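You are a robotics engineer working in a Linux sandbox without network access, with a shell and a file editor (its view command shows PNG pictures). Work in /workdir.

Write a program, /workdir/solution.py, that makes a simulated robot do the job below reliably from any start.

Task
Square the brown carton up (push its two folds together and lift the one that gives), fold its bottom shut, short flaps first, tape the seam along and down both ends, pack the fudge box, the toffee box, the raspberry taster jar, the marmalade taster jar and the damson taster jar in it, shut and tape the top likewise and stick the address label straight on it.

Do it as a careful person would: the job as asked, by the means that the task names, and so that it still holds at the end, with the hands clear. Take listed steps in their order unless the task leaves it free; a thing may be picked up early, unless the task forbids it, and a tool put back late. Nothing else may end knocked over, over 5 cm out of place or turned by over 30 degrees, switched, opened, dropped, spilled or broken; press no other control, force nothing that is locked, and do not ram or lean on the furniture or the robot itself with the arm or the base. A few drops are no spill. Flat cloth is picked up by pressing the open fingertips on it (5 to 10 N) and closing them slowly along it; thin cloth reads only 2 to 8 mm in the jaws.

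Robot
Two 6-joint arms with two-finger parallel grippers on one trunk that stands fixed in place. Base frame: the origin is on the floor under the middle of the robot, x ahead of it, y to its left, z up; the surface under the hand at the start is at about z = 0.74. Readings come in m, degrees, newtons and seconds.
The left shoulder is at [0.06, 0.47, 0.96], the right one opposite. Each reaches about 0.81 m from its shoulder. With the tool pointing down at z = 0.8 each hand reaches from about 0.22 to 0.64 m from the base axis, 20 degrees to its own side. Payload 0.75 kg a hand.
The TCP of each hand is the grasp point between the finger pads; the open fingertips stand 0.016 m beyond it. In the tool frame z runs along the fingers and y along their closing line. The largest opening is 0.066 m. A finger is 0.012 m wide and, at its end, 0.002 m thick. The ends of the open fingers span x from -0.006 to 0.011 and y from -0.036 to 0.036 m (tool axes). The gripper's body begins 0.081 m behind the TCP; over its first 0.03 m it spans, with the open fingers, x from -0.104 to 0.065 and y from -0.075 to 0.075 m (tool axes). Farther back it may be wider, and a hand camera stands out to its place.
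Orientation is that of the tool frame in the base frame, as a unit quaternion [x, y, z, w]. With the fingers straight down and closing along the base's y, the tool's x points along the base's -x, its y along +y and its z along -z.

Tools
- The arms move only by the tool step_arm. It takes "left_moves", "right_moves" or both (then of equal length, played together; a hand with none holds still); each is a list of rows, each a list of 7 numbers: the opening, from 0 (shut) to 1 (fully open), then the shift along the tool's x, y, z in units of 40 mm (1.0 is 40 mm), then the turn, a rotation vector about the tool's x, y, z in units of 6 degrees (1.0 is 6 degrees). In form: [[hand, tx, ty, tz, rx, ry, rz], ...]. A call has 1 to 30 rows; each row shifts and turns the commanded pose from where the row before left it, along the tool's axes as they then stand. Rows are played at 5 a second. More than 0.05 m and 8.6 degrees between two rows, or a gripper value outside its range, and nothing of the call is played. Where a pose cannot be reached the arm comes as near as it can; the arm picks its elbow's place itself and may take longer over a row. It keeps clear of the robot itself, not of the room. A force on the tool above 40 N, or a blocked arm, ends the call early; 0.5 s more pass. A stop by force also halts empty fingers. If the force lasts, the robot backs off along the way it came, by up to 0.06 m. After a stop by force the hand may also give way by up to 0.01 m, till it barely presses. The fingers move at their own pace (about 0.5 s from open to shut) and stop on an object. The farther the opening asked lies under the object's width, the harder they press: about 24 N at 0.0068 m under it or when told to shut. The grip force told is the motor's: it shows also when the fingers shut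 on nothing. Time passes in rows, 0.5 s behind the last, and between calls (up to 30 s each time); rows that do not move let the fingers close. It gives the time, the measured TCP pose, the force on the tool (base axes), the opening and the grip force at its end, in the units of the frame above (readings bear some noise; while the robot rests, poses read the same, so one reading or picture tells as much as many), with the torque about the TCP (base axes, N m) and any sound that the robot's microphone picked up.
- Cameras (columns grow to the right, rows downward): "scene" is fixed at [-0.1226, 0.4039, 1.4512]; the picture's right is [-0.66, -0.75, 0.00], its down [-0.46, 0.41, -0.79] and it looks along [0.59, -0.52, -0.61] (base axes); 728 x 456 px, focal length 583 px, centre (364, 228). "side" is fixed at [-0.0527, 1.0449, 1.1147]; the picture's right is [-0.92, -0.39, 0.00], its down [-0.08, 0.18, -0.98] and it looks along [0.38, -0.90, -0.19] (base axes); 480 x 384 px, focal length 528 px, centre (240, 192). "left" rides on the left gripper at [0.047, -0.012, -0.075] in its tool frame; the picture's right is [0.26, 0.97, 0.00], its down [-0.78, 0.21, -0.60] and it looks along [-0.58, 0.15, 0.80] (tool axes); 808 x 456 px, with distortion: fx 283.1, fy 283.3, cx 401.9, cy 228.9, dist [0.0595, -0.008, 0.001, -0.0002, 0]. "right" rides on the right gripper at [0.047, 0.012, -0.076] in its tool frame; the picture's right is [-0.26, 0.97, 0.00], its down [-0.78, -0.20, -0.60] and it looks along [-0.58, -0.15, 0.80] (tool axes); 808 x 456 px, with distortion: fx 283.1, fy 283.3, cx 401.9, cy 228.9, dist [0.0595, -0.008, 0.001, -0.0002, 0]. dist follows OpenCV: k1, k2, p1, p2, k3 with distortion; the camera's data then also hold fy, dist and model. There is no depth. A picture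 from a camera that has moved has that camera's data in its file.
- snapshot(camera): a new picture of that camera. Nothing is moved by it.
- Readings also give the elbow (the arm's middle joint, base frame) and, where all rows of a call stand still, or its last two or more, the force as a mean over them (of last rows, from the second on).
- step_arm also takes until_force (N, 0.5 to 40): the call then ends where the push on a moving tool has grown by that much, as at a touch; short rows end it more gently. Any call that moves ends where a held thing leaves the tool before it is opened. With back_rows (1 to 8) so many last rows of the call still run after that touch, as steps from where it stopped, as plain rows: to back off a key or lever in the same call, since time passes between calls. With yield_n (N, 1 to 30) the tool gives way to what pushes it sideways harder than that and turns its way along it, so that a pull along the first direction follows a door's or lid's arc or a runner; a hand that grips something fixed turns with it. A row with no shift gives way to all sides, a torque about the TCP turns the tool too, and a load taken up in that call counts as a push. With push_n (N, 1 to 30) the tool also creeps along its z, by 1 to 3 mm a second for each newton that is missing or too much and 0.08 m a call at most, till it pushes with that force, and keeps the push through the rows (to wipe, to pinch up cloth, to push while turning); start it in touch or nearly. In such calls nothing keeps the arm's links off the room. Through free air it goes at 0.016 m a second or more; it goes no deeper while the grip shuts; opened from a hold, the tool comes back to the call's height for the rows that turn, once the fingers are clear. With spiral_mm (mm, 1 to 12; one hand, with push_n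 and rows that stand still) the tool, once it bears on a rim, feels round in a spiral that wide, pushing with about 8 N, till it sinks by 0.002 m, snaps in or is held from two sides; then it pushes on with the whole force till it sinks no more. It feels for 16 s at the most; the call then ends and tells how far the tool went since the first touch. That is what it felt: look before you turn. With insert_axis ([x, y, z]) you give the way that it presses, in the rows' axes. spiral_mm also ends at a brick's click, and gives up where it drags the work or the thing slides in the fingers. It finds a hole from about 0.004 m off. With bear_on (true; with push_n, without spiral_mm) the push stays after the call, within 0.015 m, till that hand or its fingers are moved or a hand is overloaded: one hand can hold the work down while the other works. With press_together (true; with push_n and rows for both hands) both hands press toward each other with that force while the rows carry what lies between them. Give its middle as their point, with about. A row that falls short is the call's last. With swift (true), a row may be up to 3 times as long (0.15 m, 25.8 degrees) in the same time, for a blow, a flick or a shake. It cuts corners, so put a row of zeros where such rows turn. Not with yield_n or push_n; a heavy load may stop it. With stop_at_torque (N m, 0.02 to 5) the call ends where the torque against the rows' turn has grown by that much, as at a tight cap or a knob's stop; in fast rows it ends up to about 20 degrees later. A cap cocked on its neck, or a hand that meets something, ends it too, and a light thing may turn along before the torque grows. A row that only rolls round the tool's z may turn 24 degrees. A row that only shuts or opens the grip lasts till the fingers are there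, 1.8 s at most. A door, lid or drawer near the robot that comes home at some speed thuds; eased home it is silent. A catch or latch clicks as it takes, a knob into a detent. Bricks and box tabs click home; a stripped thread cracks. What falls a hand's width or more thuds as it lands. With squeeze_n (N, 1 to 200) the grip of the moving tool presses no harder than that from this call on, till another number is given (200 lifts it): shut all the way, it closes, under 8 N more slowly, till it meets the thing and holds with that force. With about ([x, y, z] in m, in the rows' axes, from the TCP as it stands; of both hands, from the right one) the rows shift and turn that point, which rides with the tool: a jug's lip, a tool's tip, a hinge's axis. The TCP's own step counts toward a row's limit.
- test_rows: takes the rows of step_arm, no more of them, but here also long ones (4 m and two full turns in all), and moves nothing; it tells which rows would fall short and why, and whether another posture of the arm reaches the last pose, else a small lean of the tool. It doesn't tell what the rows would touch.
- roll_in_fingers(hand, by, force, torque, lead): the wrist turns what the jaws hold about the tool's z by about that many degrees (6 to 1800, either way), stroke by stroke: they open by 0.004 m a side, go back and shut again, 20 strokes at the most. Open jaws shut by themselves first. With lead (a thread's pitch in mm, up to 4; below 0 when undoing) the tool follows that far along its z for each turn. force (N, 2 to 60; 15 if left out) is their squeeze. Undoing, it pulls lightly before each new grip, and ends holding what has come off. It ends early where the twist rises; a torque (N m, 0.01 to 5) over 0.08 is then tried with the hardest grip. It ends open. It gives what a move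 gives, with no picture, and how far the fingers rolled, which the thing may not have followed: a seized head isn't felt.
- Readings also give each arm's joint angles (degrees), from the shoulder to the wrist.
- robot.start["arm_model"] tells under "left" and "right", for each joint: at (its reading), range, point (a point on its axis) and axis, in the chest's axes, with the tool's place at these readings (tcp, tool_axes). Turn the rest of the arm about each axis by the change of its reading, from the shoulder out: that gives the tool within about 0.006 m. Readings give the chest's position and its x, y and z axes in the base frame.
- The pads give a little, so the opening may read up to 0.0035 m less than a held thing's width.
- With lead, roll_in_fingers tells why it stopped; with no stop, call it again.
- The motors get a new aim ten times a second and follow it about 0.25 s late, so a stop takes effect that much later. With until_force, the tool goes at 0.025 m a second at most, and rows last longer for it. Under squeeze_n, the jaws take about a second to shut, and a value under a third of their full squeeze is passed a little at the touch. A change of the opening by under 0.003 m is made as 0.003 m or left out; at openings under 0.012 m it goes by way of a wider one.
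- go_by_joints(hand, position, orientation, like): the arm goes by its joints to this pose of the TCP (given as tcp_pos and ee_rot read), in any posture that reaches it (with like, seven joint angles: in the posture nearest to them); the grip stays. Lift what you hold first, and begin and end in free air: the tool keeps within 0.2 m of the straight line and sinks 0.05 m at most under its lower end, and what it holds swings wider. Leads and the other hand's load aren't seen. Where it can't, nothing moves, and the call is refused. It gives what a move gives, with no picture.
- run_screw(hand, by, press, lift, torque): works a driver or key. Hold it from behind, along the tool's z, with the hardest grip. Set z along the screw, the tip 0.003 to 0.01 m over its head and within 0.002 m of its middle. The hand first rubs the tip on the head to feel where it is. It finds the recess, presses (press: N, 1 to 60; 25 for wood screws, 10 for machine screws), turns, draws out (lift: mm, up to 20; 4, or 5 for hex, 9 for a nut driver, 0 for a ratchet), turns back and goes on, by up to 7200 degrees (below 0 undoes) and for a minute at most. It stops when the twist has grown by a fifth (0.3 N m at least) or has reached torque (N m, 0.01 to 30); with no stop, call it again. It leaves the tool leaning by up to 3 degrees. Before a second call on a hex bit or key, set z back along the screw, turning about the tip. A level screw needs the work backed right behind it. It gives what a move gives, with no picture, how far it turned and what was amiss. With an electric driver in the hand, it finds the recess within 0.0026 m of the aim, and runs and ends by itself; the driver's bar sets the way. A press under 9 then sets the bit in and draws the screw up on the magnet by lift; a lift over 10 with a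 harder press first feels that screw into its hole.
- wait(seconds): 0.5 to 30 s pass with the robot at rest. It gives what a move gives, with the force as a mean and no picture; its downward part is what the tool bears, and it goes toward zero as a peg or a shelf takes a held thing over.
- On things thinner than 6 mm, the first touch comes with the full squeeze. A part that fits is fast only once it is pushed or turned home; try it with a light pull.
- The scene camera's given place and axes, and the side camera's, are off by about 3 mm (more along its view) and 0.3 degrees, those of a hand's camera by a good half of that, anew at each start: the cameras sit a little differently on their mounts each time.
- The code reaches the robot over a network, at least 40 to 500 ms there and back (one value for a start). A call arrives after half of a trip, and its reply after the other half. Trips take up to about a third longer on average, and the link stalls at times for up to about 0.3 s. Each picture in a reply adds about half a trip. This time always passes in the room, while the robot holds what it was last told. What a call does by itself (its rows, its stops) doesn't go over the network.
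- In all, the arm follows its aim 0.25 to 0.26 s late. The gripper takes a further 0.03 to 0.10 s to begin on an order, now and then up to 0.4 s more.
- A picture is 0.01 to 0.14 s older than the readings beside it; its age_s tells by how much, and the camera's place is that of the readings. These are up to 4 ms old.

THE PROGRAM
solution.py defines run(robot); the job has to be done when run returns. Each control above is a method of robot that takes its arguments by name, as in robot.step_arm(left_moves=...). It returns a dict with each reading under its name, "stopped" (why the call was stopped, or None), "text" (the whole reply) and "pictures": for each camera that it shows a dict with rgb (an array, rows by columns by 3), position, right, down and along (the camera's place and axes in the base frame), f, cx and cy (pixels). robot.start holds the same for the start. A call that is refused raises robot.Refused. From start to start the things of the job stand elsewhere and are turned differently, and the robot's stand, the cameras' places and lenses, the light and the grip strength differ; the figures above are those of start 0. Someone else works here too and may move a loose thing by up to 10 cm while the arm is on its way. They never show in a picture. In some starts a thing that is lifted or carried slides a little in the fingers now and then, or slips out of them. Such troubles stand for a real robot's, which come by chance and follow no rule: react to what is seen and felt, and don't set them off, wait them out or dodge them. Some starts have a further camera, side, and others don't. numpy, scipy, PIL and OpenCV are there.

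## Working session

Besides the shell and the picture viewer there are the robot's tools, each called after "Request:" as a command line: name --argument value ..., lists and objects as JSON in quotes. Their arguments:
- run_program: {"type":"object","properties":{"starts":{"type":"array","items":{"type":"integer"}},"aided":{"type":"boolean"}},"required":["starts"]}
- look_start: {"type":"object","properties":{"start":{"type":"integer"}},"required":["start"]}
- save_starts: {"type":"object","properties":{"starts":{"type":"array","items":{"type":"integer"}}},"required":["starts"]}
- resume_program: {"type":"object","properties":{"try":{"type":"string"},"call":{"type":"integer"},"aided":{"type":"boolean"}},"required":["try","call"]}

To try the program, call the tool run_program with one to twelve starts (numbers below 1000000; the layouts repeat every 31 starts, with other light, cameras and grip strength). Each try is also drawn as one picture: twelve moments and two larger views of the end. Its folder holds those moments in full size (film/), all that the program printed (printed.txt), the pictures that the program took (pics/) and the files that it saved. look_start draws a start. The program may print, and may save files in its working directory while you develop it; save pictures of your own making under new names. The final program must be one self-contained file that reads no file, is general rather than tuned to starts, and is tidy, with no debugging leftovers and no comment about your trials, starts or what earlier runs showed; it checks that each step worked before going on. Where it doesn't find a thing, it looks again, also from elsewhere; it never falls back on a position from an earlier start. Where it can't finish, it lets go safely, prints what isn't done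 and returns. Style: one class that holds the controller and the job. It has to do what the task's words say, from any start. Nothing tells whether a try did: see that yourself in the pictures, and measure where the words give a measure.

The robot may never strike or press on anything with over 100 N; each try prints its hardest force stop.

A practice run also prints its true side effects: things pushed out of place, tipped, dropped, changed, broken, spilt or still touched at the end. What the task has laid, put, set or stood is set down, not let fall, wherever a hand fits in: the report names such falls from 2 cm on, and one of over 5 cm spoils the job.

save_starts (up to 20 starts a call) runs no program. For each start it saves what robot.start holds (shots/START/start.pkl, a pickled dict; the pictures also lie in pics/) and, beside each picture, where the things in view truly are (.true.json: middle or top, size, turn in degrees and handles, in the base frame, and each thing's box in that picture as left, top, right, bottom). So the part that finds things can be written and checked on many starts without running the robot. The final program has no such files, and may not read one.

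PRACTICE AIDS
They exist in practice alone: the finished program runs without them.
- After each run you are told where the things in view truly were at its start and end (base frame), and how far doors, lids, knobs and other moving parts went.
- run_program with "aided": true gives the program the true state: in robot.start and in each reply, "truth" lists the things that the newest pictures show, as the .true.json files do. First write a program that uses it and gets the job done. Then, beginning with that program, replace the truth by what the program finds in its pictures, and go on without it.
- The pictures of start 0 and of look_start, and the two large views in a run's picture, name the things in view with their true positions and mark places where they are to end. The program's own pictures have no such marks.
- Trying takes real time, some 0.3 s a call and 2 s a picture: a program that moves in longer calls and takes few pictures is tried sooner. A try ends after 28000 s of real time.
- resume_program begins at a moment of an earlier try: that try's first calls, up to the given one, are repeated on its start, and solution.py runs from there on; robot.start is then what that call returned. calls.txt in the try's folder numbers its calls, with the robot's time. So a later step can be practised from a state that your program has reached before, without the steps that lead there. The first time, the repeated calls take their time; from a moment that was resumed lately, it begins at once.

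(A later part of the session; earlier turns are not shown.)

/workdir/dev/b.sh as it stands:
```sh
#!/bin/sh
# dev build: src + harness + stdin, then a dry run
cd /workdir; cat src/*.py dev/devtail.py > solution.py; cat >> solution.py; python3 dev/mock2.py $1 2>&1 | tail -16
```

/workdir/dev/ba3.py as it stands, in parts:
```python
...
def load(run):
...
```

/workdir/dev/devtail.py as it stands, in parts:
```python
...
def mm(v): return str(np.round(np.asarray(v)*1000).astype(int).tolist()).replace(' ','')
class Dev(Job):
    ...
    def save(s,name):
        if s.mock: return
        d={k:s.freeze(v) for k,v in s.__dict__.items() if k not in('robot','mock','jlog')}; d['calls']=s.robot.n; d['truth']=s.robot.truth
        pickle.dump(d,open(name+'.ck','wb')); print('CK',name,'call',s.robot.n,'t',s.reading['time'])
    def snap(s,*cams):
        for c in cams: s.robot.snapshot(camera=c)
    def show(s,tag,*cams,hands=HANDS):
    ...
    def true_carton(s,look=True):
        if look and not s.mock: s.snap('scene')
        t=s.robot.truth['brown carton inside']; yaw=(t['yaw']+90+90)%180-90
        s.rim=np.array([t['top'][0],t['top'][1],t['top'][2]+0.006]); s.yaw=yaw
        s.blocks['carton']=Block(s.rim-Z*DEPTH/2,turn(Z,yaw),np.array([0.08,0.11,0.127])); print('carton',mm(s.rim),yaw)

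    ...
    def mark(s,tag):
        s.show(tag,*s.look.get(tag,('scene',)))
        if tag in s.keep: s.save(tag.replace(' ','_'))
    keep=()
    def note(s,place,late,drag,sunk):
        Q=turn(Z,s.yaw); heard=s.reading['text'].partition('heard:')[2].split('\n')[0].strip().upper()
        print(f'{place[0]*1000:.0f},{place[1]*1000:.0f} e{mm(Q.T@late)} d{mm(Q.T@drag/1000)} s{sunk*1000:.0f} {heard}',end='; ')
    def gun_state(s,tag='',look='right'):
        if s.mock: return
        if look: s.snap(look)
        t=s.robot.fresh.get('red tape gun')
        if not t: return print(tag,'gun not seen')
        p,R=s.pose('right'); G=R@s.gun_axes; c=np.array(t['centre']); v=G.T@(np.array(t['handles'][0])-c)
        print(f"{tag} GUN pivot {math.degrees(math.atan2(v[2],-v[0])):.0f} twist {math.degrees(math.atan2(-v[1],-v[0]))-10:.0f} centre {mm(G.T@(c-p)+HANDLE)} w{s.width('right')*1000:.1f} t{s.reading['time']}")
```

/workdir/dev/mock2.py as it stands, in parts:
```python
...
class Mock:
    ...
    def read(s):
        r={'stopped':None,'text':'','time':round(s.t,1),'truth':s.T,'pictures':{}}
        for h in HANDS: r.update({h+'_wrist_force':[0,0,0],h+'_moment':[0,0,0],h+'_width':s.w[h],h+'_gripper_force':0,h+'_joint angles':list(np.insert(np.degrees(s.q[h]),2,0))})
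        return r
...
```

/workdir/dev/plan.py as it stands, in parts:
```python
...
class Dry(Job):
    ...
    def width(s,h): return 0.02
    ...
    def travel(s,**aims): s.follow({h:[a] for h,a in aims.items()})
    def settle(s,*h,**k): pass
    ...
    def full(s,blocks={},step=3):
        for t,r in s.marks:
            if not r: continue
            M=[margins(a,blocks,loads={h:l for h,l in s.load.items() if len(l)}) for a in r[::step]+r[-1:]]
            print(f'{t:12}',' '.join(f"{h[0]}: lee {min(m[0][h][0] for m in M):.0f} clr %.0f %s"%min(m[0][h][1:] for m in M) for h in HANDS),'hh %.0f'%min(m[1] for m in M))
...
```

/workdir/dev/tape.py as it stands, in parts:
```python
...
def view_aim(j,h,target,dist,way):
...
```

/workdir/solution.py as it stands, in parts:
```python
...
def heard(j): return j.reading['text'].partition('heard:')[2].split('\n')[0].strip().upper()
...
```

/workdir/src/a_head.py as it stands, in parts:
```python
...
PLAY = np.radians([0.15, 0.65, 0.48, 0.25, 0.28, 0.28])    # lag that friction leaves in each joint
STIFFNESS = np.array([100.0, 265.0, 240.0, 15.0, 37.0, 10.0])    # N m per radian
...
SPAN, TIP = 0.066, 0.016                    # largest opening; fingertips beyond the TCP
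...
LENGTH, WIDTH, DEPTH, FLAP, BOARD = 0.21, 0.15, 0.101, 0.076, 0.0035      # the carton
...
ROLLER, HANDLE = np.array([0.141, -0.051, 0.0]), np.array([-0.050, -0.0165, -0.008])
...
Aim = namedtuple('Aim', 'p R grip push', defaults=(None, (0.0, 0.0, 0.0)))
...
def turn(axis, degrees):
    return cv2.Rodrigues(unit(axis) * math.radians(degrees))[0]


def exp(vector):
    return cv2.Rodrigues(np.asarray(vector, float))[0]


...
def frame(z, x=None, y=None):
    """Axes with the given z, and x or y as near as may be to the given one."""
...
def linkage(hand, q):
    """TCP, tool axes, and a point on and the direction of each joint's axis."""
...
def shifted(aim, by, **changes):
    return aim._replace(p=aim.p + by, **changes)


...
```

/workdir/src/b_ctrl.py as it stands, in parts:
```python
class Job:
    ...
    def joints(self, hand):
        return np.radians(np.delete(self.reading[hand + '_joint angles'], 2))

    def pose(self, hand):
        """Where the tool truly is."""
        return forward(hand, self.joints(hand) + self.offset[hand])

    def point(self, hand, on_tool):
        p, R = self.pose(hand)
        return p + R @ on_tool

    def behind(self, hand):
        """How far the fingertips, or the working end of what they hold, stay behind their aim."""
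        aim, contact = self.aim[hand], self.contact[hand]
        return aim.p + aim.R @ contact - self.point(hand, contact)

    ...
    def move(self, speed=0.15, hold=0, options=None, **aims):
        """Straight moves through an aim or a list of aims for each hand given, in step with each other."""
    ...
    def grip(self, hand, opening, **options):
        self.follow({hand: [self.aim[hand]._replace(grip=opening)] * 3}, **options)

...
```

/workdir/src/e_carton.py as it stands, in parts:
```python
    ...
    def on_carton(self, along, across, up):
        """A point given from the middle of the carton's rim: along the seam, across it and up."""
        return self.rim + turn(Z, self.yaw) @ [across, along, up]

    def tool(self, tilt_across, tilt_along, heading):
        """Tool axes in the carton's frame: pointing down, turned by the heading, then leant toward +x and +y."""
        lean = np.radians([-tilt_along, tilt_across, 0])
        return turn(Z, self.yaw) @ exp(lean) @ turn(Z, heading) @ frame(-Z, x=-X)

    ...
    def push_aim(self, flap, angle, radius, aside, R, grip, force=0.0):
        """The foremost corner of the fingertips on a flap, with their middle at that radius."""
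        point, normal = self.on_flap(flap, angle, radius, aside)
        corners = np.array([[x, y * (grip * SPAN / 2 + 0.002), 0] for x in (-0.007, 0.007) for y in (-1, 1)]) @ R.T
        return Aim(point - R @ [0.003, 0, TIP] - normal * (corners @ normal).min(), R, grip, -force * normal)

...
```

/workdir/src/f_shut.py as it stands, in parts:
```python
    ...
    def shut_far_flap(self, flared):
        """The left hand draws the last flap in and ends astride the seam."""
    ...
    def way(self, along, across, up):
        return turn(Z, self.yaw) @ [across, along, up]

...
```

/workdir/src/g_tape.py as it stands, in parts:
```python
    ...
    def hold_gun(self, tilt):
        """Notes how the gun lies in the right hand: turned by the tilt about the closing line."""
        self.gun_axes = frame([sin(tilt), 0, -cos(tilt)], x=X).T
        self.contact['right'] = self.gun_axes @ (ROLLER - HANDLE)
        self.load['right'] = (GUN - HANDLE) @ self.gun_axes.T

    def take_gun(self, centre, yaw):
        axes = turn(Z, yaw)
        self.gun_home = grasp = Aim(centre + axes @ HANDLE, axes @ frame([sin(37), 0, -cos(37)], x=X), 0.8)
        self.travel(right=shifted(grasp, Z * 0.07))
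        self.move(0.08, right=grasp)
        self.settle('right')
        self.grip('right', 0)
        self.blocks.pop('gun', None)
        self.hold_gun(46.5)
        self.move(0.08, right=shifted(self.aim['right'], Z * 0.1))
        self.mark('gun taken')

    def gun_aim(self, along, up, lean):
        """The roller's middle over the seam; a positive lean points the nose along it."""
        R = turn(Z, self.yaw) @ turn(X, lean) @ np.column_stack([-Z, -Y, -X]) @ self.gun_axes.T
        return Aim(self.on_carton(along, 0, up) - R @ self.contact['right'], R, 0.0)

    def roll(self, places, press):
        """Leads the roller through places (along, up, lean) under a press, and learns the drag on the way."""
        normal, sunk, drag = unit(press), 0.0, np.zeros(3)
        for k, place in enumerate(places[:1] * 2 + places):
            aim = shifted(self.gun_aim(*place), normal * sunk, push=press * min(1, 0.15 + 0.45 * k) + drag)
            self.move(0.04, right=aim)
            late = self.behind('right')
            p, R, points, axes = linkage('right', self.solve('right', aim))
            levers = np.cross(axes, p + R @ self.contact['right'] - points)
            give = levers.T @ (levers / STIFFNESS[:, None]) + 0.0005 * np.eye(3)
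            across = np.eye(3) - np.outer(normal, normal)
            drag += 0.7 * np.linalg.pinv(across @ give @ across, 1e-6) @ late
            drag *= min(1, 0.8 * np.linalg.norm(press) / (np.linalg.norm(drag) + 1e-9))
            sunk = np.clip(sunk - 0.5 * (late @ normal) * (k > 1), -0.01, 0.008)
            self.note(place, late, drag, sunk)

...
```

Request:
resume_program --try "042_start0" --call 151 --aided true

```text
start 0: the program ran to its end; ended at 316 s after 36 calls; force stops 0; side effects: jam carton back bottom is still touched; jam carton front bottom is still touched; parcel gun is still touched; picture: runs/043_start0/film.png
truly, at the start (base frame, m): brown carton middle [0.42, -0.065, 0.742], turned -90.0 degrees; fudge box middle [0.609, -0.219, 0.754], turned -16.0 degrees; brown carton inside top [0.375, -0.065, 0.818], turned -90.0 degrees; toffee box middle [0.613, -0.3, 0.757], turned 19.0 degrees; raspberry taster jar middle [0.332, 0.106, 0.761], turned 81.0 degrees; marmalade taster jar middle [0.483, 0.091, 0.761], turned -70.0 degrees; damson taster jar middle [0.345, 0.172, 0.761], turned -23.0 degrees; address label middle [0.63, 0.07, 0.815], turned -90.0 degrees; brown carton back bottom flap middle [0.331, -0.215, 0.751], turned to 0.0 degrees (shut 90.0, open 0.0); brown carton back wall middle [0.42, -0.215, 0.751], turned to 178.0 degrees (shut 90.0, open 0.0); brown carton left bottom flap middle [0.335, -0.035, 0.748], turned to 0.0 degrees (shut 90.0, open 0.0); brown carton back top flap middle [0.509, -0.215, 0.751], turned to 0.0 degrees (shut 90.0, open 0.0); brown carton front bottom flap middle [0.331, -0.065, 0.742], turned to 0.0 degrees (shut 90.0, open 0.0); brown carton left wall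 middle [0.42, -0.035, 0.748], turned to 2.0 degrees (shut 90.0, open 0.0); brown carton front top flap middle [0.509, -0.065, 0.742], turned to 0.0 degrees (shut 90.0, open 0.0); brown carton left top flap middle [0.505, -0.035, 0.748], turned to 0.0 degrees (shut 90.0, open 0.0)
truly, at the end (base frame, m): brown carton middle [0.31, -0.155, 0.866], turned -40.0 degrees; fudge box middle [0.609, -0.219, 0.754], turned -16.0 degrees; brown carton inside top [0.359, -0.096, 0.911], turned -40.0 degrees; toffee box middle [0.613, -0.3, 0.757], turned 19.0 degrees; raspberry taster jar middle [0.366, 0.44, 0.761], turned 137.0 degrees; marmalade taster jar middle [0.438, 0.443, 0.761], turned -34.0 degrees; damson taster jar middle [0.298, 0.44, 0.761], turned 16.0 degrees; address label middle [0.63, 0.07, 0.815], turned -90.0 degrees; brown carton left bottom flap middle [0.308, -0.054, 0.913], turned to 90.2 degrees (shut 90.0, open 0.0); red tape gun middle [0.444, -0.178, 1.063], turned 139.0 degrees; brown carton front bottom flap middle [0.334, -0.125, 0.917], turned to 90.3 degrees (shut 90.0, open 0.0); brown carton left wall middle [0.28, -0.029, 0.866], turned to 87.7 degrees (shut 90.0, open 0.0); brown carton back bottom flap middle [0.388, -0.07, 0.917], turned to 90.3 degrees (shut 90.0, open 0.0); brown carton back wall middle [0.413, -0.04, 0.866], turned to 92.3 degrees (shut 90.0, open 0.0); brown carton right bottom flap middle [0.415, -0.141, 0.913], turned to 90.0 degrees (shut 90.0, open 0.0); brown carton left top flap middle [0.28, -0.029, 0.781], turned to 0.0 degrees (shut 90.0, open 0.0)
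truly, parts that move: brown carton back bottom flap turns from 90 (shut) to 0 (open) degrees: 0 at the start, 0 to 90.4 on the way, 90.3 at the end; brown carton back wall turns from 90 (shut) to 0 (open) degrees: 178 at the start, 92.3 to 178 on the way, 92.3 at the end; brown carton left bottom flap turns from 90 (shut) to 0 (open) degrees: 0 at the start, 0 to 90.2 on the way, 90.2 at the end; brown carton back top flap turns from 90 (shut) to 0 (open) degrees: 0 at the start, 0 to 0 on the way, 0 at the end; brown carton front bottom flap turns from 90 (shut) to 0 (open) degrees: 0 at the start, 0 to 90.3 on the way, 90.3 at the end; brown carton left wall turns from 90 (shut) to 0 (open) degrees: 2 at the start, 2 to 87.7 on the way, 87.7 at the end; brown carton front top flap turns from 90 (shut) to 0 (open) degrees: 0 at the start, 0 to 0 on the way, 0 at the end; brown carton left top flap turns from 90 (shut) to 0 (open) degrees: 0 at the start, 0 to 0 on the way, 0 at the end
-0.055 [1,5,5]  e[7,2,5]  GUN pivot -1 twist 3 centre [-2,5,0] w22.2 t271.9
-0.045 [1,1,2]  e[10,0,2]  GUN pivot -1 twist 4 centre [-2,6,-1] w22.6 t275.5
-0.034 [1,0,3]  e[11,-1,3] RIP GUN pivot -2 twist 4 centre [-3,6,-1] w22.6 t279.2
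-0.024 [0,-1,2]  e[9,-2,3]  GUN pivot -2 twist 4 centre [-3,6,0] w22.6 t282.8
-0.013 [1,-1,2]  e[8,-2,3]  GUN pivot -3 twist 4 centre [-3,7,1] w22.9 t286.5
-0.003 [2,-1,1]  e[9,-3,3]  GUN pivot -3 twist 5 centre [-4,7,1] w22.9 t290.2
CK wall call 169 t 290.2

over GUN pivot 2 twist 1 centre [-1,2,-1] w21.8 t299.6
-0.094 [-4,0,-2] RIP e[7,11,6] RIP GUN pivot 1 twist -7 centre [-1,-3,0] w23.7 t302.9
-0.081 [0,0,2]  e[11,8,5]  GUN pivot 1 twist -6 centre [0,-2,-1] w23.3 t306.9
-0.068 [1,-1,3] RIP e[12,8,5]  GUN pivot 2 twist -6 centre [-1,-3,-1] w23.3 t311.0
-0.055 [2,0,0]  e[10,9,4] RIP GUN pivot 1 twist -5 centre [0,-2,0] w22.9 t315.1
top l[316,-60,923] b[1,-2,-1] F[2,-2,25] r[401,-146,924] b[-1,13,4] F[6,4,9] w22.9 | bb=90 fb=90 lb=90 w=87.7 rb=90 c[310,-155,866] y-40 t90 g[444,-178,1063] y139 t90
CK top call 187 t 315.1
```

```bash
cd /workdir; python3 - <<'EOF'
s=open('src/g_tape.py').read()
a=s.index("    def roll(self"); 
s=s[:a]+'''    def heard(self):
        return self.reading['text'].partition('heard:')[2].partition('\\n')[0]

    def dab(self, places, press):
        """Presses the roller on place after place (along, up, lean); rolled under load, the gun would twist in the grip."""
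        for place in places:
            aim = self.gun_aim(*place)._replace(push=press / 16)
            self.move(0.05, hold=2, right=[self.aim['right']._replace(push=aim.push), aim, aim, aim._replace(push=press)])
            self.note(place)
        self.move(right=self.aim['right']._replace(push=(0, 0, 0)))

    def note(self, *a):
        pass

    L1, L2, L4 = 56, -8, -60

    def tape_seam(self):
        end, top = LENGTH / 2 + 0.012, 0.011
        self.travel(right=self.gun_aim(-end - 0.04, -0.05, self.L1))
        self.move(0.05, right=self.gun_aim(-end - 0.012, -0.055, self.L1))
        self.settle('right')
        self.dab([(-end, up, self.L1) for up in np.linspace(-0.055, -0.003, 6)], self.way(8, 0, -2.5))
        self.mark('first end')
        self.move(0.05, right=[self.gun_aim(*place) for place in (
            (-end - 0.004, -0.002, self.L1 - 2), (-end - 0.004, 0.016, 35), (-0.1, 0.02, 15), (-0.097, 0.02, self.L2))])
        self.settle('right')
        self.dab([(along, top, self.L2) for along in np.linspace(-0.097, -0.055, 4)], -Z * 11)
        self.mark('begun')
        self.tape_on()

    def tape_on(self):
        end, top = LENGTH / 2 + 0.012, 0.011
        left, beside = self.aim['left']._replace(push=(0, 0, 0)), self.push_aim('far', 90, 0.02, 0.03, self.tool(*self.P4), 0.0)
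        self.move(left=[left, shifted(left, self.way(0.03, 0, 0.04)), shifted(left, self.way(0.03, 0.08, 0.04)),
                        shifted(beside, Z * 0.04), beside, beside._replace(push=-Z * 10)])
        self.mark('aside')
        self.dab([(along, top, self.L2) for along in np.linspace(-0.042, 0.099, 12)], -Z * 11)
        self.mark('top')
        self.move(0.05, right=[self.gun_aim(*place) for place in (
            (0.1, 0.018, self.L2), (0.11, 0.02, -25), (end + 0.012, 0.014, -45), (end + 0.01, -0.006, self.L4))])
        self.settle('right')
        self.dab([(end, up, self.L4) for up in np.linspace(-0.006, -0.055, 6)], self.way(-8, 0, -2.5))
        self.mark('last end')

    P4 = (32, 10, 0)
'''
s=s.replace("self.hold_gun(46.5)","self.hold_gun(42)")
open('src/g_tape.py','w').write(s)
s=open('dev/devtail.py').read()
a=s.index("    def note(s"); b=s.index("    def gun_state")
s=s[:a]+'''    def note(s,place):
        print(f'{place[0]*1000:.0f},{place[1]*1000:.0f} e{mm(turn(Z,s.yaw).T@s.behind("right"))} w{s.width("right")*1000:.1f}{s.heard().upper()}',end='; ')
'''+s[b:]
open('dev/devtail.py','w').write(s)
EOF
cat > /tmp/p.py <<'EOF'
exec(open('/workdir/dev/plan.py').read())
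for rim,c,yaw in ((0.917,(0.36,-0.10),50),(0.841,(0.36,-0.10),50)):
    j=Dry([*c,rim],yaw); j.shut_far_flap(0); j.aim['right']=Aim(np.array([0.3,-0.35,1.02]),frame(-Z,x=-X),1.0); j.hold_gun(42); j.marks=[]; j.tape_seam(); j.full()
EOF
python3 /tmp/p.py
cat > /tmp/x.py <<'EOF'
def run(robot):
    j=Dev(robot,ck='043_start0/top'); j.keep=('last end',); j.move(right=j.aim['right']._replace(push=(0,0,0))); j.tape_on(); j.gun_state()
    for lean in (-50,-44,-38,-32,-26):
        a=j.gun_aim(0.117,-0.055,lean); j.move(0.04,right=a._replace(push=j.way(-4,0,-1.5))); j.note((lean/1000,0))
    for place in ((0.13,-0.055,-30),(0.145,-0.05,-30),(0.165,-0.03,-20),(0.175,0.03,-5)):
        j.move(0.05,right=j.gun_aim(*place)); j.note(place)
    j.move(right=[j.gun_aim(0.15,0.07,0),j.gun_aim(-0.1,0.08,10)]); j.note((0,0))
    j.move(left=[shifted(j.aim['left'],0,push=(0,0,0)),shifted(j.aim['left'],Z*0.05,push=(0,0,0))]); j.travel(left=Aim(np.array([0.4,0.3,1.0]),frame(-Z,x=-X),1.0))
    j.show('off','scene','side')
EOF
cat /tmp/x.py | dev/b.sh 0 | tail -5
```

```text
first end    l: lee 32 clr 97 stand r: lee 17 clr 80 table hh 99
begun        l: lee 32 clr 97 stand r: lee 28 clr 97 stand hh 52
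aside        l: lee 26 clr 97 stand r: lee 30 clr 97 stand hh 52
top          l: lee 26 clr 97 stand r: lee 30 clr 97 stand hh 19
last end     l: lee 26 clr 97 stand r: lee 28 clr 58 stand hh 19
first end    l: lee 28 clr 80 stand r: lee 10 clr 4 table hh 99
begun        l: lee 28 clr 80 stand r: lee 15 clr 61 table hh 52
aside        l: lee 21 clr 80 stand r: lee 15 clr 97 stand hh 52
top          l: lee 21 clr 97 stand r: lee 15 clr 78 stand hh 19
last end     l: lee 21 clr 97 stand r: lee 21 clr 12 stand hh 19
mock ok 97 s
```

Request:
resume_program --try "043_start0" --call 187 --aided true

```text
start 0: the program ran to its end; ended at 414 s after 45 calls; force stops 0; side effects: parcel gun is still touched; picture: runs/044_start0/film.png
truly, at the start (base frame, m): brown carton middle [0.42, -0.065, 0.742], turned -90.0 degrees; fudge box middle [0.609, -0.219, 0.754], turned -16.0 degrees; brown carton inside top [0.375, -0.065, 0.818], turned -90.0 degrees; toffee box middle [0.613, -0.3, 0.757], turned 19.0 degrees; raspberry taster jar middle [0.332, 0.106, 0.761], turned 81.0 degrees; marmalade taster jar middle [0.483, 0.091, 0.761], turned -70.0 degrees; damson taster jar middle [0.345, 0.172, 0.761], turned -23.0 degrees; address label middle [0.63, 0.07, 0.815], turned -90.0 degrees; brown carton back bottom flap middle [0.331, -0.215, 0.751], turned to 0.0 degrees (shut 90.0, open 0.0); brown carton back wall middle [0.42, -0.215, 0.751], turned to 178.0 degrees (shut 90.0, open 0.0); brown carton left bottom flap middle [0.335, -0.035, 0.748], turned to 0.0 degrees (shut 90.0, open 0.0); brown carton back top flap middle [0.509, -0.215, 0.751], turned to 0.0 degrees (shut 90.0, open 0.0); brown carton front bottom flap middle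 [0.331, -0.065, 0.742], turned to 0.0 degrees (shut 90.0, open 0.0); brown carton left wall middle [0.42, -0.035, 0.748], turned to 2.0 degrees (shut 90.0, open 0.0); brown carton front top flap middle [0.509, -0.065, 0.742], turned to 0.0 degrees (shut 90.0, open 0.0); brown carton left top flap middle [0.505, -0.035, 0.748], turned to 0.0 degrees (shut 90.0, open 0.0)
truly, at the end (base frame, m): brown carton middle [0.311, -0.152, 0.866], turned -41.0 degrees; fudge box middle [0.609, -0.219, 0.754], turned -16.0 degrees; brown carton inside top [0.361, -0.093, 0.911], turned -41.0 degrees; toffee box middle [0.613, -0.3, 0.757], turned 19.0 degrees; raspberry taster jar middle [0.366, 0.44, 0.761], turned 137.0 degrees; marmalade taster jar middle [0.438, 0.443, 0.761], turned -34.0 degrees; damson taster jar middle [0.298, 0.44, 0.761], turned 16.0 degrees; address label middle [0.63, 0.07, 0.815], turned -90.0 degrees; red tape gun middle [0.493, -0.213, 1.127], turned 106.0 degrees; brown carton right bottom flap middle [0.416, -0.139, 0.913], turned to 90.0 degrees (shut 90.0, open 0.0); teal t-shirt middle [0.609, 0.361, 0.775], its own corners (two of the hem, then the upper outer ends) [[0.634, 0.301, 0.741], [0.586, 0.351, 0.741], [0.62, 0.467, 0.741], [0.648, 0.385, 0.741]], the middle of its top edge [0.631, 0.377, 0.817], 17% lying open; brown carton back bottom flap middle [0.39, -0.067, 0.917], turned to 90.3 degrees (shut 90.0, open 0.0); brown carton front bottom flap middle [0.335, -0.123, 0.917], turned to 90.2 degrees (shut 90.0, open 0.0); brown carton right wall middle [0.444, -0.164, 0.866], turned to 87.8 degrees (shut 90.0, open 0.0); brown carton left bottom flap middle [0.31, -0.051, 0.913], turned to 90.0 degrees (shut 90.0, open 0.0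); brown carton back wall middle [0.415, -0.038, 0.866], turned to 92.2 degrees (shut 90.0, open 0.0)
truly, parts that move: brown carton back bottom flap turns from 90 (shut) to 0 (open) degrees: 0 at the start, 0 to 90.4 on the way, 90.3 at the end; brown carton back wall turns from 90 (shut) to 0 (open) degrees: 178 at the start, 92.2 to 178 on the way, 92.2 at the end; brown carton left bottom flap turns from 90 (shut) to 0 (open) degrees: 0 at the start, 0 to 90.2 on the way, 90 at the end; brown carton back top flap turns from 90 (shut) to 0 (open) degrees: 0 at the start, 0 to 4.6 on the way, 4.6 at the end; brown carton front bottom flap turns from 90 (shut) to 0 (open) degrees: 0 at the start, 0 to 90.3 on the way, 90.2 at the end; brown carton left wall turns from 90 (shut) to 0 (open) degrees: 2 at the start, 2 to 87.8 on the way, 87.8 at the end; brown carton front top flap turns from 90 (shut) to 0 (open) degrees: 0 at the start, 0 to 0 on the way, 0 at the end; brown carton left top flap turns from 90 (shut) to 0 (open) degrees: 0 at the start, 0 to 0 on the way, 0 at the end
aside l[376,-30,921] b[-4,-4,2] F[-2,0,17] r[398,-134,929] b[3,2,-1] F[0,0,-4] w22.2 | bb=90 bt=3.5 fb=90 lb=90 w=87.7 rb=90 c[312,-150,866] y-41 t90 g[445,-172,1067] y111 t94
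-42,11 e[8,-5,-1] w22.2 RIP; -29,11 e[9,-5,-1] w22.2; -16,11 e[9,-4,-1] w22.2 RIP; -4,11 e[9,-4,0] w22.2 RIP; 9,11 e[6,-3,-1] w22.2; 22,11 e[3,-3,0] w22.2 RIP; 35,11 e[5,-5,0] w22.2 RIP; 48,11 e[4,-4,0] w22.2 RIP; 61,11 e[5,-5,0] w22.2; 73,11 e[5,-4,0] w21.8 RIP; 86,11 e[5,-4,1] w21.8 RIP; 99,11 e[17,-16,19] w21.8; top l[377,-29,921] b[-4,-5,2] F[0,-2,17] r[268,-29,917] b[14,-5,11] F[0,2,-6] w21.8 | bb=90 bt=4.1 fb=90 lb=90 w=87.8 rb=90 c[312,-149,866] y-41 t90 g[296,-49,1065] y-40 t90
117,-6 e[5,11,4] w22.9; 117,-16 e[6,15,-1] w23.3; 117,-26 e[4,17,-1] w23.7 SNAP, RIP; 117,-35 e[5,18,0] w23.7; 117,-45 e[5,17,-1] w23.7; 117,-55 e[4,18,-1] w23.7; last end l[377,-29,921] b[-5,-5,2] F[0,-1,17] r[270,-25,857] b[-2,3,5] F[0,-5,-4] w23.7 | bb=90 bt=4.4 fb=90 lb=90 w=87.8 rb=90 c[313,-149,866] y-41 t90 g[190,36,967] y-40 t93
CK last_end call 217 t 392.4
 GUN pivot -1 twist -9 centre [-1,-5,6] w23.7 t392.4
-50,0 e[5,21,-1] w23.7; -44,0 e[5,18,-3] w23.7; -38,0 e[5,15,-4] w23.7; -32,0 e[3,13,-7] w23.7; -26,0 e[2,9,-9] w23.7; 130,-55 e[1,1,-3] w23.7; 145,-50 e[2,1,-2] w23.7; 165,-30 e[3,4,2] w23.3; 175,30 e[2,3,1] w22.9 SNAP; 0,0 e[7,6,-2] w21.8; off l[398,301,981] b[2,-1,3] F[11,-6,1] r[433,-169,1000] b[1,8,-3] F[-10,-4,-9] w21.8 | bb=90 fb=90 lb=90 rb=90 w=87.8 c[311,-152,866] y-41 t90 g[493,-213,1127] y106 t96
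```

```bash
cd /workdir; python3 - <<'EOF'
from PIL import Image; import glob
fs=sorted(glob.glob('runs/044_start0/pics/*_scene.png')); a=Image.open(fs[-1]).crop((300,110,520,350)).resize((440,480),Image.BICUBIC)
b=Image.open(sorted(glob.glob('runs/044_start0/pics/*_side.png'))[-1]).crop((150,130,370,370)).resize((440,480),Image.BICUBIC)
W=Image.new('RGB',(880,480)); W.paste(a,(0,0)); W.paste(b,(440,0)); W.save('pics/a.png')
EOF
```

```text
(no output)
```

View /workdir/pics/a.png

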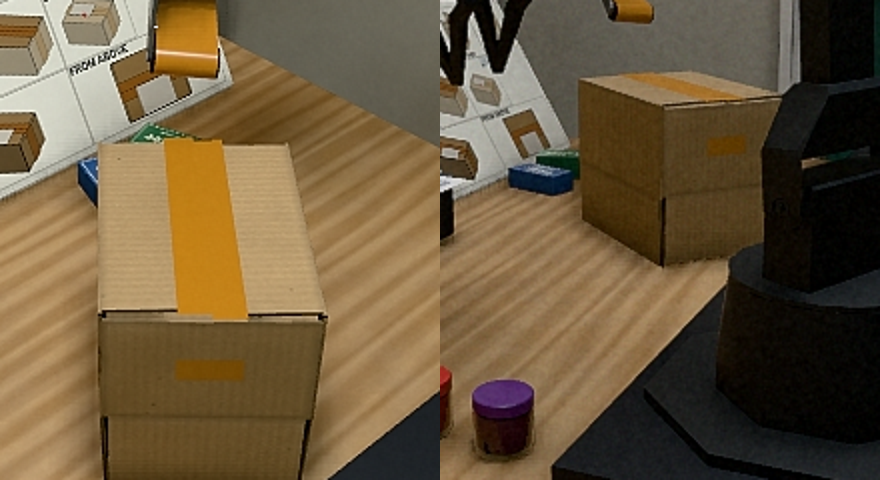

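```bash
cd /workdir
python3 - <<'EOF'
s=open('src/g_tape.py').read()
a=s.index("    def dab(self"); 
s=s[:a]+'''    def dab(self, place, press):
        """Presses the roller on one place (along, up, lean). Rolled under load, the gun would twist in the grip."""
        aim = self.gun_aim(*place)._replace(push=press / 16)
        self.move(0.05, hold=2, right=[aim, aim, aim._replace(push=press)])
        laid, late = 'rip' in self.heard(), self.behind('right')
        self.note(place)
        self.move(right=aim)
        return laid or 'rip' in self.heard(), late

    def tape_wall(self, side, heights, lean):
        """The gun gives a little in the grip; how far it seems to sink into the wall tells where the roller is."""
        inward, seat, laid = self.way(-side, 0, 0), self.contact['right'], 0
        for up in heights:
            for _ in range(3):
                heard, late = self.dab((side * (LENGTH / 2 + 0.013), up, lean), inward * 8 - Z * 2.5)
                laid += heard
                twist = self.gun_axes[:, 1] * (late @ inward) / (self.pose('right')[1] @ self.gun_axes[:, 1] @ inward)
                self.contact['right'] = seat + np.clip(self.contact['right'] + 0.8 * twist - seat, -0.04, 0.04)
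                if np.linalg.norm(twist) < 0.008:
                    break
        self.move(0.05, right=shifted(self.aim['right'], -inward * 0.006, push=(0, 0, 0)))
        self.contact['right'] = seat
        return laid

    def tape_top(self, places):
        return sum(self.dab((along, 0.011, self.L2), -Z * 11)[0] for along in places)

    def note(self, *a):
        pass

    L1, L2, L4 = 54, -10, -60

    def tape_seam(self):
        end = LENGTH / 2 + 0.013
        self.travel(right=self.gun_aim(-end - 0.04, -0.05, self.L1))
        self.move(0.05, right=self.gun_aim(-end - 0.01, -0.054, self.L1))
        self.settle('right')
        print(self.tape_wall(-1, np.linspace(-0.054, -0.008, 5), self.L1))
        self.mark('first end')
        self.move(0.05, right=[self.gun_aim(*place) for place in (
            (-end - 0.004, 0.018, 40), (-0.1, 0.022, 15), (-0.099, 0.02, self.L2))])
        self.settle('right')
        print(self.tape_top(np.linspace(-0.099, -0.055, 5)))
        self.mark('begun')
        left, beside = self.aim['left']._replace(push=(0, 0, 0)), self.push_aim('far', 90, 0.02, 0.03, self.tool(*self.P4), 0.0)
        self.move(left=[left, shifted(left, self.way(0.03, 0, 0.04)), shifted(left, self.way(0.03, 0.08, 0.04)),
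                        shifted(beside, Z * 0.04), beside, beside._replace(push=-Z * 10)])
        print(self.tape_top(np.linspace(-0.043, 0.097, 13)))
        self.mark('top')
        self.move(0.05, right=[self.gun_aim(*place) for place in (
            (0.1, 0.018, self.L2), (0.11, 0.02, -25), (end + 0.01, 0.014, -45), (end + 0.008, -0.006, self.L4))])
        self.settle('right')
        print(self.tape_wall(1, np.linspace(-0.008, -0.052, 5), self.L4))
        self.mark('last end')
        self.move(0.08, right=[self.gun_aim(*place) for place in ((end + 0.02, -0.02, -50), (end + 0.035, 0.04, -15), (0.1, 0.08, 0))])
        self.note((0, 0))
        left = self.aim['left']._replace(push=(0, 0, 0))
        self.move(left=[left, shifted(left, self.way(0, 0.02, 0.06))])

    P4 = (32, 10, 0)

    def return_gun(self):
        """Lays the gun down where it was; its nose touches first, and it turns level in the fingers."""
        home = self.gun_home._replace(grip=0.0)
        self.travel(right=shifted(home, Z * 0.08))
        self.move(0.08, right=shifted(home, Z * 0.035))
        self.settle('right')
        self.move(0.03, right=home, hold=2)
        self.mark('gun down')
        self.grip('right', 0.8)
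        self.contact['right'], self.load['right'] = Z * TIP, np.empty((0, 3))
        self.move(0.08, right=shifted(self.aim['right'], Z * 0.08))
'''
open('src/g_tape.py','w').write(s)
EOF
cat > /tmp/x.py <<'EOF'
def run(robot):
    j=Dev(robot,ck='041_start0/gun_taken'); j.keep=('top','gun back'); j.hold_gun(42); j.showgun=1; j.tape_seam(); j.return_gun()
    j.travel(left=Aim(np.array([0.4,0.3,1.0]),frame(-Z,x=-X),1.0)); j.mark('gun back')
    j.travel(right=view_aim(j,'right',j.on_carton(-0.108,0,-0.03),0.2,j.way(1,0,-1.3))); j.snap('right')
EOF
cat dev/tape.py /tmp/x.py | dev/b.sh 0 | tail -5
```

```text
mock ok 248 s
```

Request:
resume_program --try "041_start0" --call 134 --aided true

```text
start 0: the program ran to its end; ended at 468 s after 117 calls; force stops 0; side effects: none; picture: runs/045_start0/film.png
truly, at the start (base frame, m): brown carton middle [0.42, -0.065, 0.742], turned -90.0 degrees; fudge box middle [0.609, -0.219, 0.754], turned -16.0 degrees; brown carton inside top [0.375, -0.065, 0.818], turned -90.0 degrees; toffee box middle [0.613, -0.3, 0.757], turned 19.0 degrees; raspberry taster jar middle [0.332, 0.106, 0.761], turned 81.0 degrees; marmalade taster jar middle [0.483, 0.091, 0.761], turned -70.0 degrees; damson taster jar middle [0.345, 0.172, 0.761], turned -23.0 degrees; address label middle [0.63, 0.07, 0.815], turned -90.0 degrees; brown carton back bottom flap middle [0.331, -0.215, 0.751], turned to 0.0 degrees (shut 90.0, open 0.0); brown carton back wall middle [0.42, -0.215, 0.751], turned to 178.0 degrees (shut 90.0, open 0.0); brown carton left bottom flap middle [0.335, -0.035, 0.748], turned to 0.0 degrees (shut 90.0, open 0.0); brown carton back top flap middle [0.509, -0.215, 0.751], turned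 to 0.0 degrees (shut 90.0, open 0.0); brown carton front bottom flap middle [0.331, -0.065, 0.742], turned to 0.0 degrees (shut 90.0, open 0.0); brown carton left wall middle [0.42, -0.035, 0.748], turned to 2.0 degrees (shut 90.0, open 0.0); brown carton front top flap middle [0.509, -0.065, 0.742], turned to 0.0 degrees (shut 90.0, open 0.0); brown carton left top flap middle [0.505, -0.035, 0.748], turned to 0.0 degrees (shut 90.0, open 0.0)
truly, at the end (base frame, m): brown carton middle [0.317, -0.154, 0.866], turned -38.0 degrees; fudge box middle [0.609, -0.219, 0.754], turned -16.0 degrees; brown carton inside top [0.365, -0.094, 0.911], turned -38.0 degrees; toffee box middle [0.613, -0.3, 0.757], turned 19.0 degrees; raspberry taster jar middle [0.366, 0.44, 0.761], turned 137.0 degrees; marmalade taster jar middle [0.438, 0.443, 0.761], turned -34.0 degrees; damson taster jar middle [0.298, 0.44, 0.761], turned 16.0 degrees; address label middle [0.63, 0.07, 0.815], turned -90.0 degrees; brown carton right wall middle [0.451, -0.162, 0.866], turned to 87.8 degrees (shut 90.0, open 0.0); brown carton right bottom flap middle [0.422, -0.137, 0.913], turned to 90.0 degrees (shut 90.0, open 0.0); brown carton front bottom flap middle [0.341, -0.124, 0.917], turned to 90.2 degrees (shut 90.0, open 0.0); brown carton back bottom flap middle [0.393, -0.067, 0.917], turned to 90.3 degrees (shut 90.0, open 0.0); brown carton right top flap middle [0.451, -0.162, 0.782], turned to 0.0 degrees (shut 90.0, open 0.0); brown carton back wall middle [0.417, -0.037, 0.866], turned to 92.2 degrees (shut 90.0, open 0.0); brown carton left bottom flap middle [0.312, -0.054, 0.913], turned to 90.0 degrees (shut 90.0, open 0.0); brown carton front top flap middle [0.318, -0.154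, 0.778], turned to 1.8 degrees (shut 90.0, open 0.0)
truly, parts that move: brown carton back bottom flap turns from 90 (shut) to 0 (open) degrees: 0 at the start, 0 to 90.4 on the way, 90.3 at the end; brown carton back wall turns from 90 (shut) to 0 (open) degrees: 178 at the start, 92.2 to 178 on the way, 92.2 at the end; brown carton left bottom flap turns from 90 (shut) to 0 (open) degrees: 0 at the start, 0 to 90.3 on the way, 90 at the end; brown carton back top flap turns from 90 (shut) to 0 (open) degrees: 0 at the start, 0 to 3.3 on the way, 3.1 at the end; brown carton front bottom flap turns from 90 (shut) to 0 (open) degrees: 0 at the start, 0 to 90.4 on the way, 90.2 at the end; brown carton left wall turns from 90 (shut) to 0 (open) degrees: 2 at the start, 2 to 87.8 on the way, 87.8 at the end; brown carton front top flap turns from 90 (shut) to 0 (open) degrees: 0 at the start, 0 to 1.8 on the way, 1.8 at the end; brown carton left top flap turns from 90 (shut) to 0 (open) degrees: 0 at the start, 0 to 0 on the way, 0 at the end
-118,-54 e[10,-8,7] w23.3; -118,-54 e[9,-8,5] w23.3; -118,-54 e[8,-3,4] w23.7; -118,-42 e[10,-2,2] w23.7; -118,-31 e[9,-2,2] w23.7; -118,-19 e[11,-2,2] w24.1; -118,-8 e[12,-3,2] w24.4; 0
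first end l[316,-60,923] b[1,-2,-2] F[0,1,25] r[439,-168,938] b[0,3,-3] F[-15,0,-5] w23.7 | bb=90 fb=90 lb=90 w=87.7 rb=90 c[310,-155,866] y-40 t90 g[549,-270,973] y156 t88
-99,11 e[1,3,-8] w21.8 RIP; -88,11 e[6,9,-9] w21.8; -77,11 e[5,1,-9] w21.8 RIP; -66,11 e[5,1,-9] w21.8 RIP; -55,11 e[6,0,-9] w21.8; 3
begun l[316,-60,923] b[1,-2,-2] F[0,0,25] r[398,-136,937] b[2,3,-9] F[-3,-3,1] w21.8 | bb=90 fb=90 lb=90 w=87.7 rb=90 c[310,-155,866] y-40 t90 g[416,-158,1078] y-41 t90
-43,11 e[6,0,-9] w21.8; -31,11 e[7,1,-8] w21.8; -20,11 e[6,2,-8] w21.8; -8,11 e[5,3,-9] w21.8; 4,11 e[2,3,-8] w21.8 RIP; 15,11 e[-1,4,-8] w21.8 RIP; 27,11 e[-1,3,-8] w21.8 RIP; 39,11 e[0,4,-8] w21.8; 50,11 e[1,3,-8] w21.8 RIP; 62,11 e[0,3,-8] w21.8 RIP; 74,11 e[1,3,-7] w21.8; 85,11 e[1,3,-8] w21.8 RIP; 97,11 e[1,4,-8] w21.8 RIP; 7
top l[375,-30,921] b[-3,-4,2] F[-1,2,18] r[287,-36,936] b[-4,1,-8] F[-1,-6,2] w21.8 | bb=90 bt=3.2 fb=90 lb=90 w=87.7 rb=90 c[313,-151,866] y-40 t90 g[304,-59,1078] y-42 t90
CK top call 199 t 370.8
118,-8 e[4,11,2] w22.9; 118,-8 e[5,7,2] w23.7; 118,-8 e[6,6,1] w24.4; 118,-19 e[3,6,0] w25.5; 118,-19 e[3,8,0] w25.9; 118,-19 e[3,10,-1] w26.3; 118,-30 e[3,10,-3] w26.3; 118,-30 e[3,9,-1] w26.3; 118,-30 e[3,11,-1] w26.6 SNAP; 118,-41 e[5,11,-1] w26.3; 118,-41 e[4,11,-2] w26.3; 118,-41 e[3,11,-2] w26.3; 118,-52 e[3,11,-4] w26.3; 118,-52 e[2,10,-2] w26.3; 118,-52 e[3,11,-1] w26.3; 0
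last end l[377,-30,920] b[-5,-4,3] F[-1,1,18] r[278,-28,902] b[0,-2,-3] F[2,-15,-4] w25.9 | bb=90 bt=3.1 fb=90 lb=90 w=87.8 rb=90 c[319,-153,866] y-38 t90 g[191,16,998] y-51 t94
0,0 e[3,5,2] w22.2; gun down l[388,-17,985] b[-3,-1,-2] F[4,-4,-1] r[580,-481,757] b[-3,5,-5] F[-7,-1,14] w21.8 | bb=90 fb=90 lb=90 w=87.8 rb=90 w=87.8 c[317,-154,866] y-38 t90 g[449,-448,769] y10 t0
gun back l[399,301,982] b[1,-1,2] F[10,-5,0] r[396,-476,831] b[-4,1,-3] F[2,-2,-2] w52.5 | fb=90 ft=1.8 rb=90 w=87.8 c[317,-154,866] y-38 t90 g[449,-448,769] y10 t0
CK gun_back call 249 t 463.1
```

```bash
cd /workdir; python3 - <<'EOF'
from PIL import Image; import glob
fs=sorted(glob.glob('runs/045_start0/pics/*_scene.png')); a=Image.open(fs[-1]).crop((300,110,520,350)).resize((330,360),Image.BICUBIC)
b=Image.open(sorted(glob.glob('runs/045_start0/pics/*_right.png'))[-1]).resize((638,360),Image.BICUBIC)
W=Image.new('RGB',(968,360)); W.paste(a,(0,0)); W.paste(b,(330,0)); W.save('pics/a.png')
EOF
grep -n -i "rip\|snap" runs/045_start0/calls.txt | head -3; ls runs/045_start0
```

```text
2:2 2.4 s snapshot
12:12 18.1 s snapshot
22:22 34.4 s snapshot
calls.txt
film
film.png
gun_back.ck
jlog.pkl
pics
printed.txt
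solution.py
top.ck
```

View /workdir/pics/a.png

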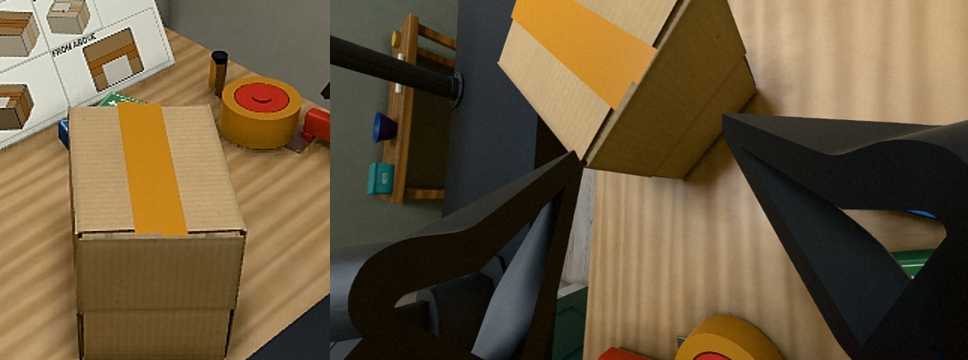

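```bash
cd /workdir
cat >> dev/devtail.py <<'EOF'
    def gun_true(s,cam='scene'):
        from scipy.optimize import least_squares
        s.snap(cam); t=s.robot.fresh.get('red tape gun'); p,R=s.pose('right'); G0=R@s.gun_axes
        if s.mock or not t: return s.point('right',s.contact['right']),G0
        c=np.array(t['centre']); hv=np.array(t['handles'][0])-c
        def res(w):
            G=G0@exp(w); return np.r_[(G@[-0.0937,-0.0165,0]-hv)/0.0005,((math.degrees(math.atan2(G[1,0],G[0,0]))-t['yaw']+180)%360-180)/0.4*math.hypot(G[0,0],G[1,0]),(math.degrees(math.acos(G[2,2]))-t['tilt'])/0.4,w*3]
        G=G0@exp(least_squares(res,np.zeros(3)).x); return c+G@ROLLER,G
    def force(s,h,at):
        q=s.joints(h); _,_,pts,ax=linkage(h,q+s.offset[h]); Jv=np.cross(ax,at-pts); tau=(s.command[h]-q-s.trim[h])*STIFFNESS; w=1/(PLAY*STIFFNESS+0.03)
        return np.linalg.lstsq(Jv*w[:,None],tau*w,rcond=None)[0]
    def gun_report(s,tag,cam='scene'):
        snd=s.heard().upper(); r,G=s.gun_true(cam); Q=turn(Z,s.yaw); A=Q.T@G
        print(f"{tag} roller{mm(Q.T@(r-s.rim))} lean {math.degrees(math.atan2(A[1,0],-A[2,0])):.0f} axis{np.round(np.degrees(A[1:,2])).astype(int)} F{np.round(Q.T@s.force('right',r),1)} e{mm(Q.T@s.behind('right'))} w{s.width('right')*1000:.1f}{snd}")
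        return r,G
    def seat(s,r):
        p,R=s.pose('right'); s.contact['right']=R.T@(r-p)
EOF
cat > /tmp/x.py <<'EOF'
def run(robot):
    j=Dev(robot,ck='045_start0/top'); j.true_carton(); end=0.119
    r,G=j.gun_report('top'); j.seat(r)
    j.move(0.05, right=[j.gun_aim(*p) for p in ((0.1, 0.018, -10), (0.11, 0.02, -25), (end + 0.01, 0.014, -45), (end + 0.008, -0.008, -64))]); j.settle('right'); j.save('wall')
    r,G=j.gun_report('air'); j.seat(r)
    for f in (1,2,3,4,5,6,7,8):
        a=j.gun_aim(end,-0.008,-64); j.move(0.05,hold=2,right=a._replace(push=j.way(-f,0,-f*0.2))); r,G=j.gun_report(f); j.seat(r)
EOF
cat /tmp/x.py | dev/b.sh 0 | tail -5
```

```text
mock ok 17 s
```

Request:
resume_program --try "045_start0" --call 199 --aided true

```text
start 0: the program ran to its end; ended at 395 s after 23 calls; force stops 0; side effects: jam carton back bottom is still touched; parcel gun is still touched; picture: runs/046_start0/film.png
truly, at the start (base frame, m): brown carton middle [0.42, -0.065, 0.742], turned -90.0 degrees; fudge box middle [0.609, -0.219, 0.754], turned -16.0 degrees; brown carton inside top [0.375, -0.065, 0.818], turned -90.0 degrees; toffee box middle [0.613, -0.3, 0.757], turned 19.0 degrees; raspberry taster jar middle [0.332, 0.106, 0.761], turned 81.0 degrees; marmalade taster jar middle [0.483, 0.091, 0.761], turned -70.0 degrees; damson taster jar middle [0.345, 0.172, 0.761], turned -23.0 degrees; address label middle [0.63, 0.07, 0.815], turned -90.0 degrees; brown carton back bottom flap middle [0.331, -0.215, 0.751], turned to 0.0 degrees (shut 90.0, open 0.0); brown carton back wall middle [0.42, -0.215, 0.751], turned to 178.0 degrees (shut 90.0, open 0.0); brown carton left bottom flap middle [0.335, -0.035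, 0.748], turned to 0.0 degrees (shut 90.0, open 0.0); brown carton back top flap middle [0.509, -0.215, 0.751], turned to 0.0 degrees (shut 90.0, open 0.0); brown carton front bottom flap middle [0.331, -0.065, 0.742], turned to 0.0 degrees (shut 90.0, open 0.0); brown carton left wall middle [0.42, -0.035, 0.748], turned to 2.0 degrees (shut 90.0, open 0.0); brown carton front top flap middle [0.509, -0.065, 0.742], turned to 0.0 degrees (shut 90.0, open 0.0); brown carton left top flap middle [0.505, -0.035, 0.748], turned to 0.0 degrees (shut 90.0, open 0.0)
truly, at the end (base frame, m): brown carton middle [0.313, -0.153, 0.866], turned -40.0 degrees; fudge box middle [0.609, -0.219, 0.754], turned -16.0 degrees; brown carton inside top [0.362, -0.094, 0.911], turned -40.0 degrees; toffee box middle [0.613, -0.3, 0.757], turned 19.0 degrees; raspberry taster jar middle [0.366, 0.44, 0.761], turned 137.0 degrees; marmalade taster jar middle [0.438, 0.443, 0.761], turned -34.0 degrees; damson taster jar middle [0.298, 0.44, 0.761], turned 16.0 degrees; address label middle [0.63, 0.07, 0.815], turned -90.0 degrees; brown carton back bottom flap middle [0.391, -0.069, 0.917], turned to 90.3 degrees (shut 90.0, open 0.0); red tape gun middle [0.205, 0.037, 1.027], turned -47.0 degrees; brown carton left bottom flap middle [0.311, -0.053, 0.913], turned to 90.0 degrees (shut 90.0, open 0.0); brown carton back wall middle [0.416, -0.039, 0.866], turned to 92.3 degrees (shut 90.0, open 0.0); brown carton front bottom flap middle [0.337, -0.124, 0.917], turned to 90.3 degrees (shut 90.0, open 0.0); brown carton left wall middle [0.282, -0.028, 0.866], turned to 87.7 degrees (shut 90.0, open 0.0); brown carton right bottom flap middle [0.418, -0.139, 0.913], turned to 90.0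 degrees (shut 90.0, open 0.0); brown carton back top flap middle [0.415, -0.04, 0.778], turned to 1.9 degrees (shut 90.0, open 0.0)
truly, parts that move: brown carton back bottom flap turns from 90 (shut) to 0 (open) degrees: 0 at the start, 0 to 90.4 on the way, 90.3 at the end; brown carton back wall turns from 90 (shut) to 0 (open) degrees: 178 at the start, 92.3 to 178 on the way, 92.3 at the end; brown carton left bottom flap turns from 90 (shut) to 0 (open) degrees: 0 at the start, 0 to 90.2 on the way, 90 at the end; brown carton back top flap turns from 90 (shut) to 0 (open) degrees: 0 at the start, 0 to 1.9 on the way, 1.9 at the end; brown carton front bottom flap turns from 90 (shut) to 0 (open) degrees: 0 at the start, 0 to 90.3 on the way, 90.3 at the end; brown carton left wall turns from 90 (shut) to 0 (open) degrees: 2 at the start, 2 to 87.7 on the way, 87.7 at the end; brown carton front top flap turns from 90 (shut) to 0 (open) degrees: 0 at the start, 0 to 0 on the way, 0 at the end; brown carton left top flap turns from 90 (shut) to 0 (open) degrees: 0 at the start, 0 to 0 on the way, 0 at the end
carton [362,-94,917] 50.0
top roller[-9,99,14] lean -10 axis[1 0] F[ 1.3  0.6 -0.1] e[-1,4,-8] w21.8
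CK wall call 205 t 381.2
air roller[0,128,-6] lean -64 axis[-1  0] F[-0.8  0.3  0.1] e[1,2,6] w21.8
1 roller[0,118,-12] lean -64 axis[-1  0] F[ 0.5 -1.4 -0.4] e[1,1,5] w21.8
2 roller[0,118,-12] lean -64 axis[-1  0] F[-0.1 -1.8 -0.3] e[-1,2,3] w21.8
3 roller[0,117,-12] lean -64 axis[-1  0] F[ 0.2 -3.1 -0.7] e[0,2,4] w21.8
4 roller[-2,119,-16] lean -63 axis[0 0] F[ 0.4 -4.2 -1.1] e[2,4,4] w21.8
5 roller[-7,117,-15] lean -62 axis[ 3 -1] F[ 0.3 -5.3 -1.3] e[2,5,3] w22.6 RIP
6 roller[-6,118,-13] lean -59 axis[ 7 -3] F[ 0.4 -5.1 -1.6] e[1,9,-2] w22.9
7 roller[-5,118,-13] lean -57 axis[ 8 -4] F[ 0.6 -7.9 -2.6] e[4,6,0] w23.7
8 roller[-5,120,-15] lean -54 axis[11 -5] F[ 0.3 -9.1 -2.9] e[2,6,0] w24.8
```

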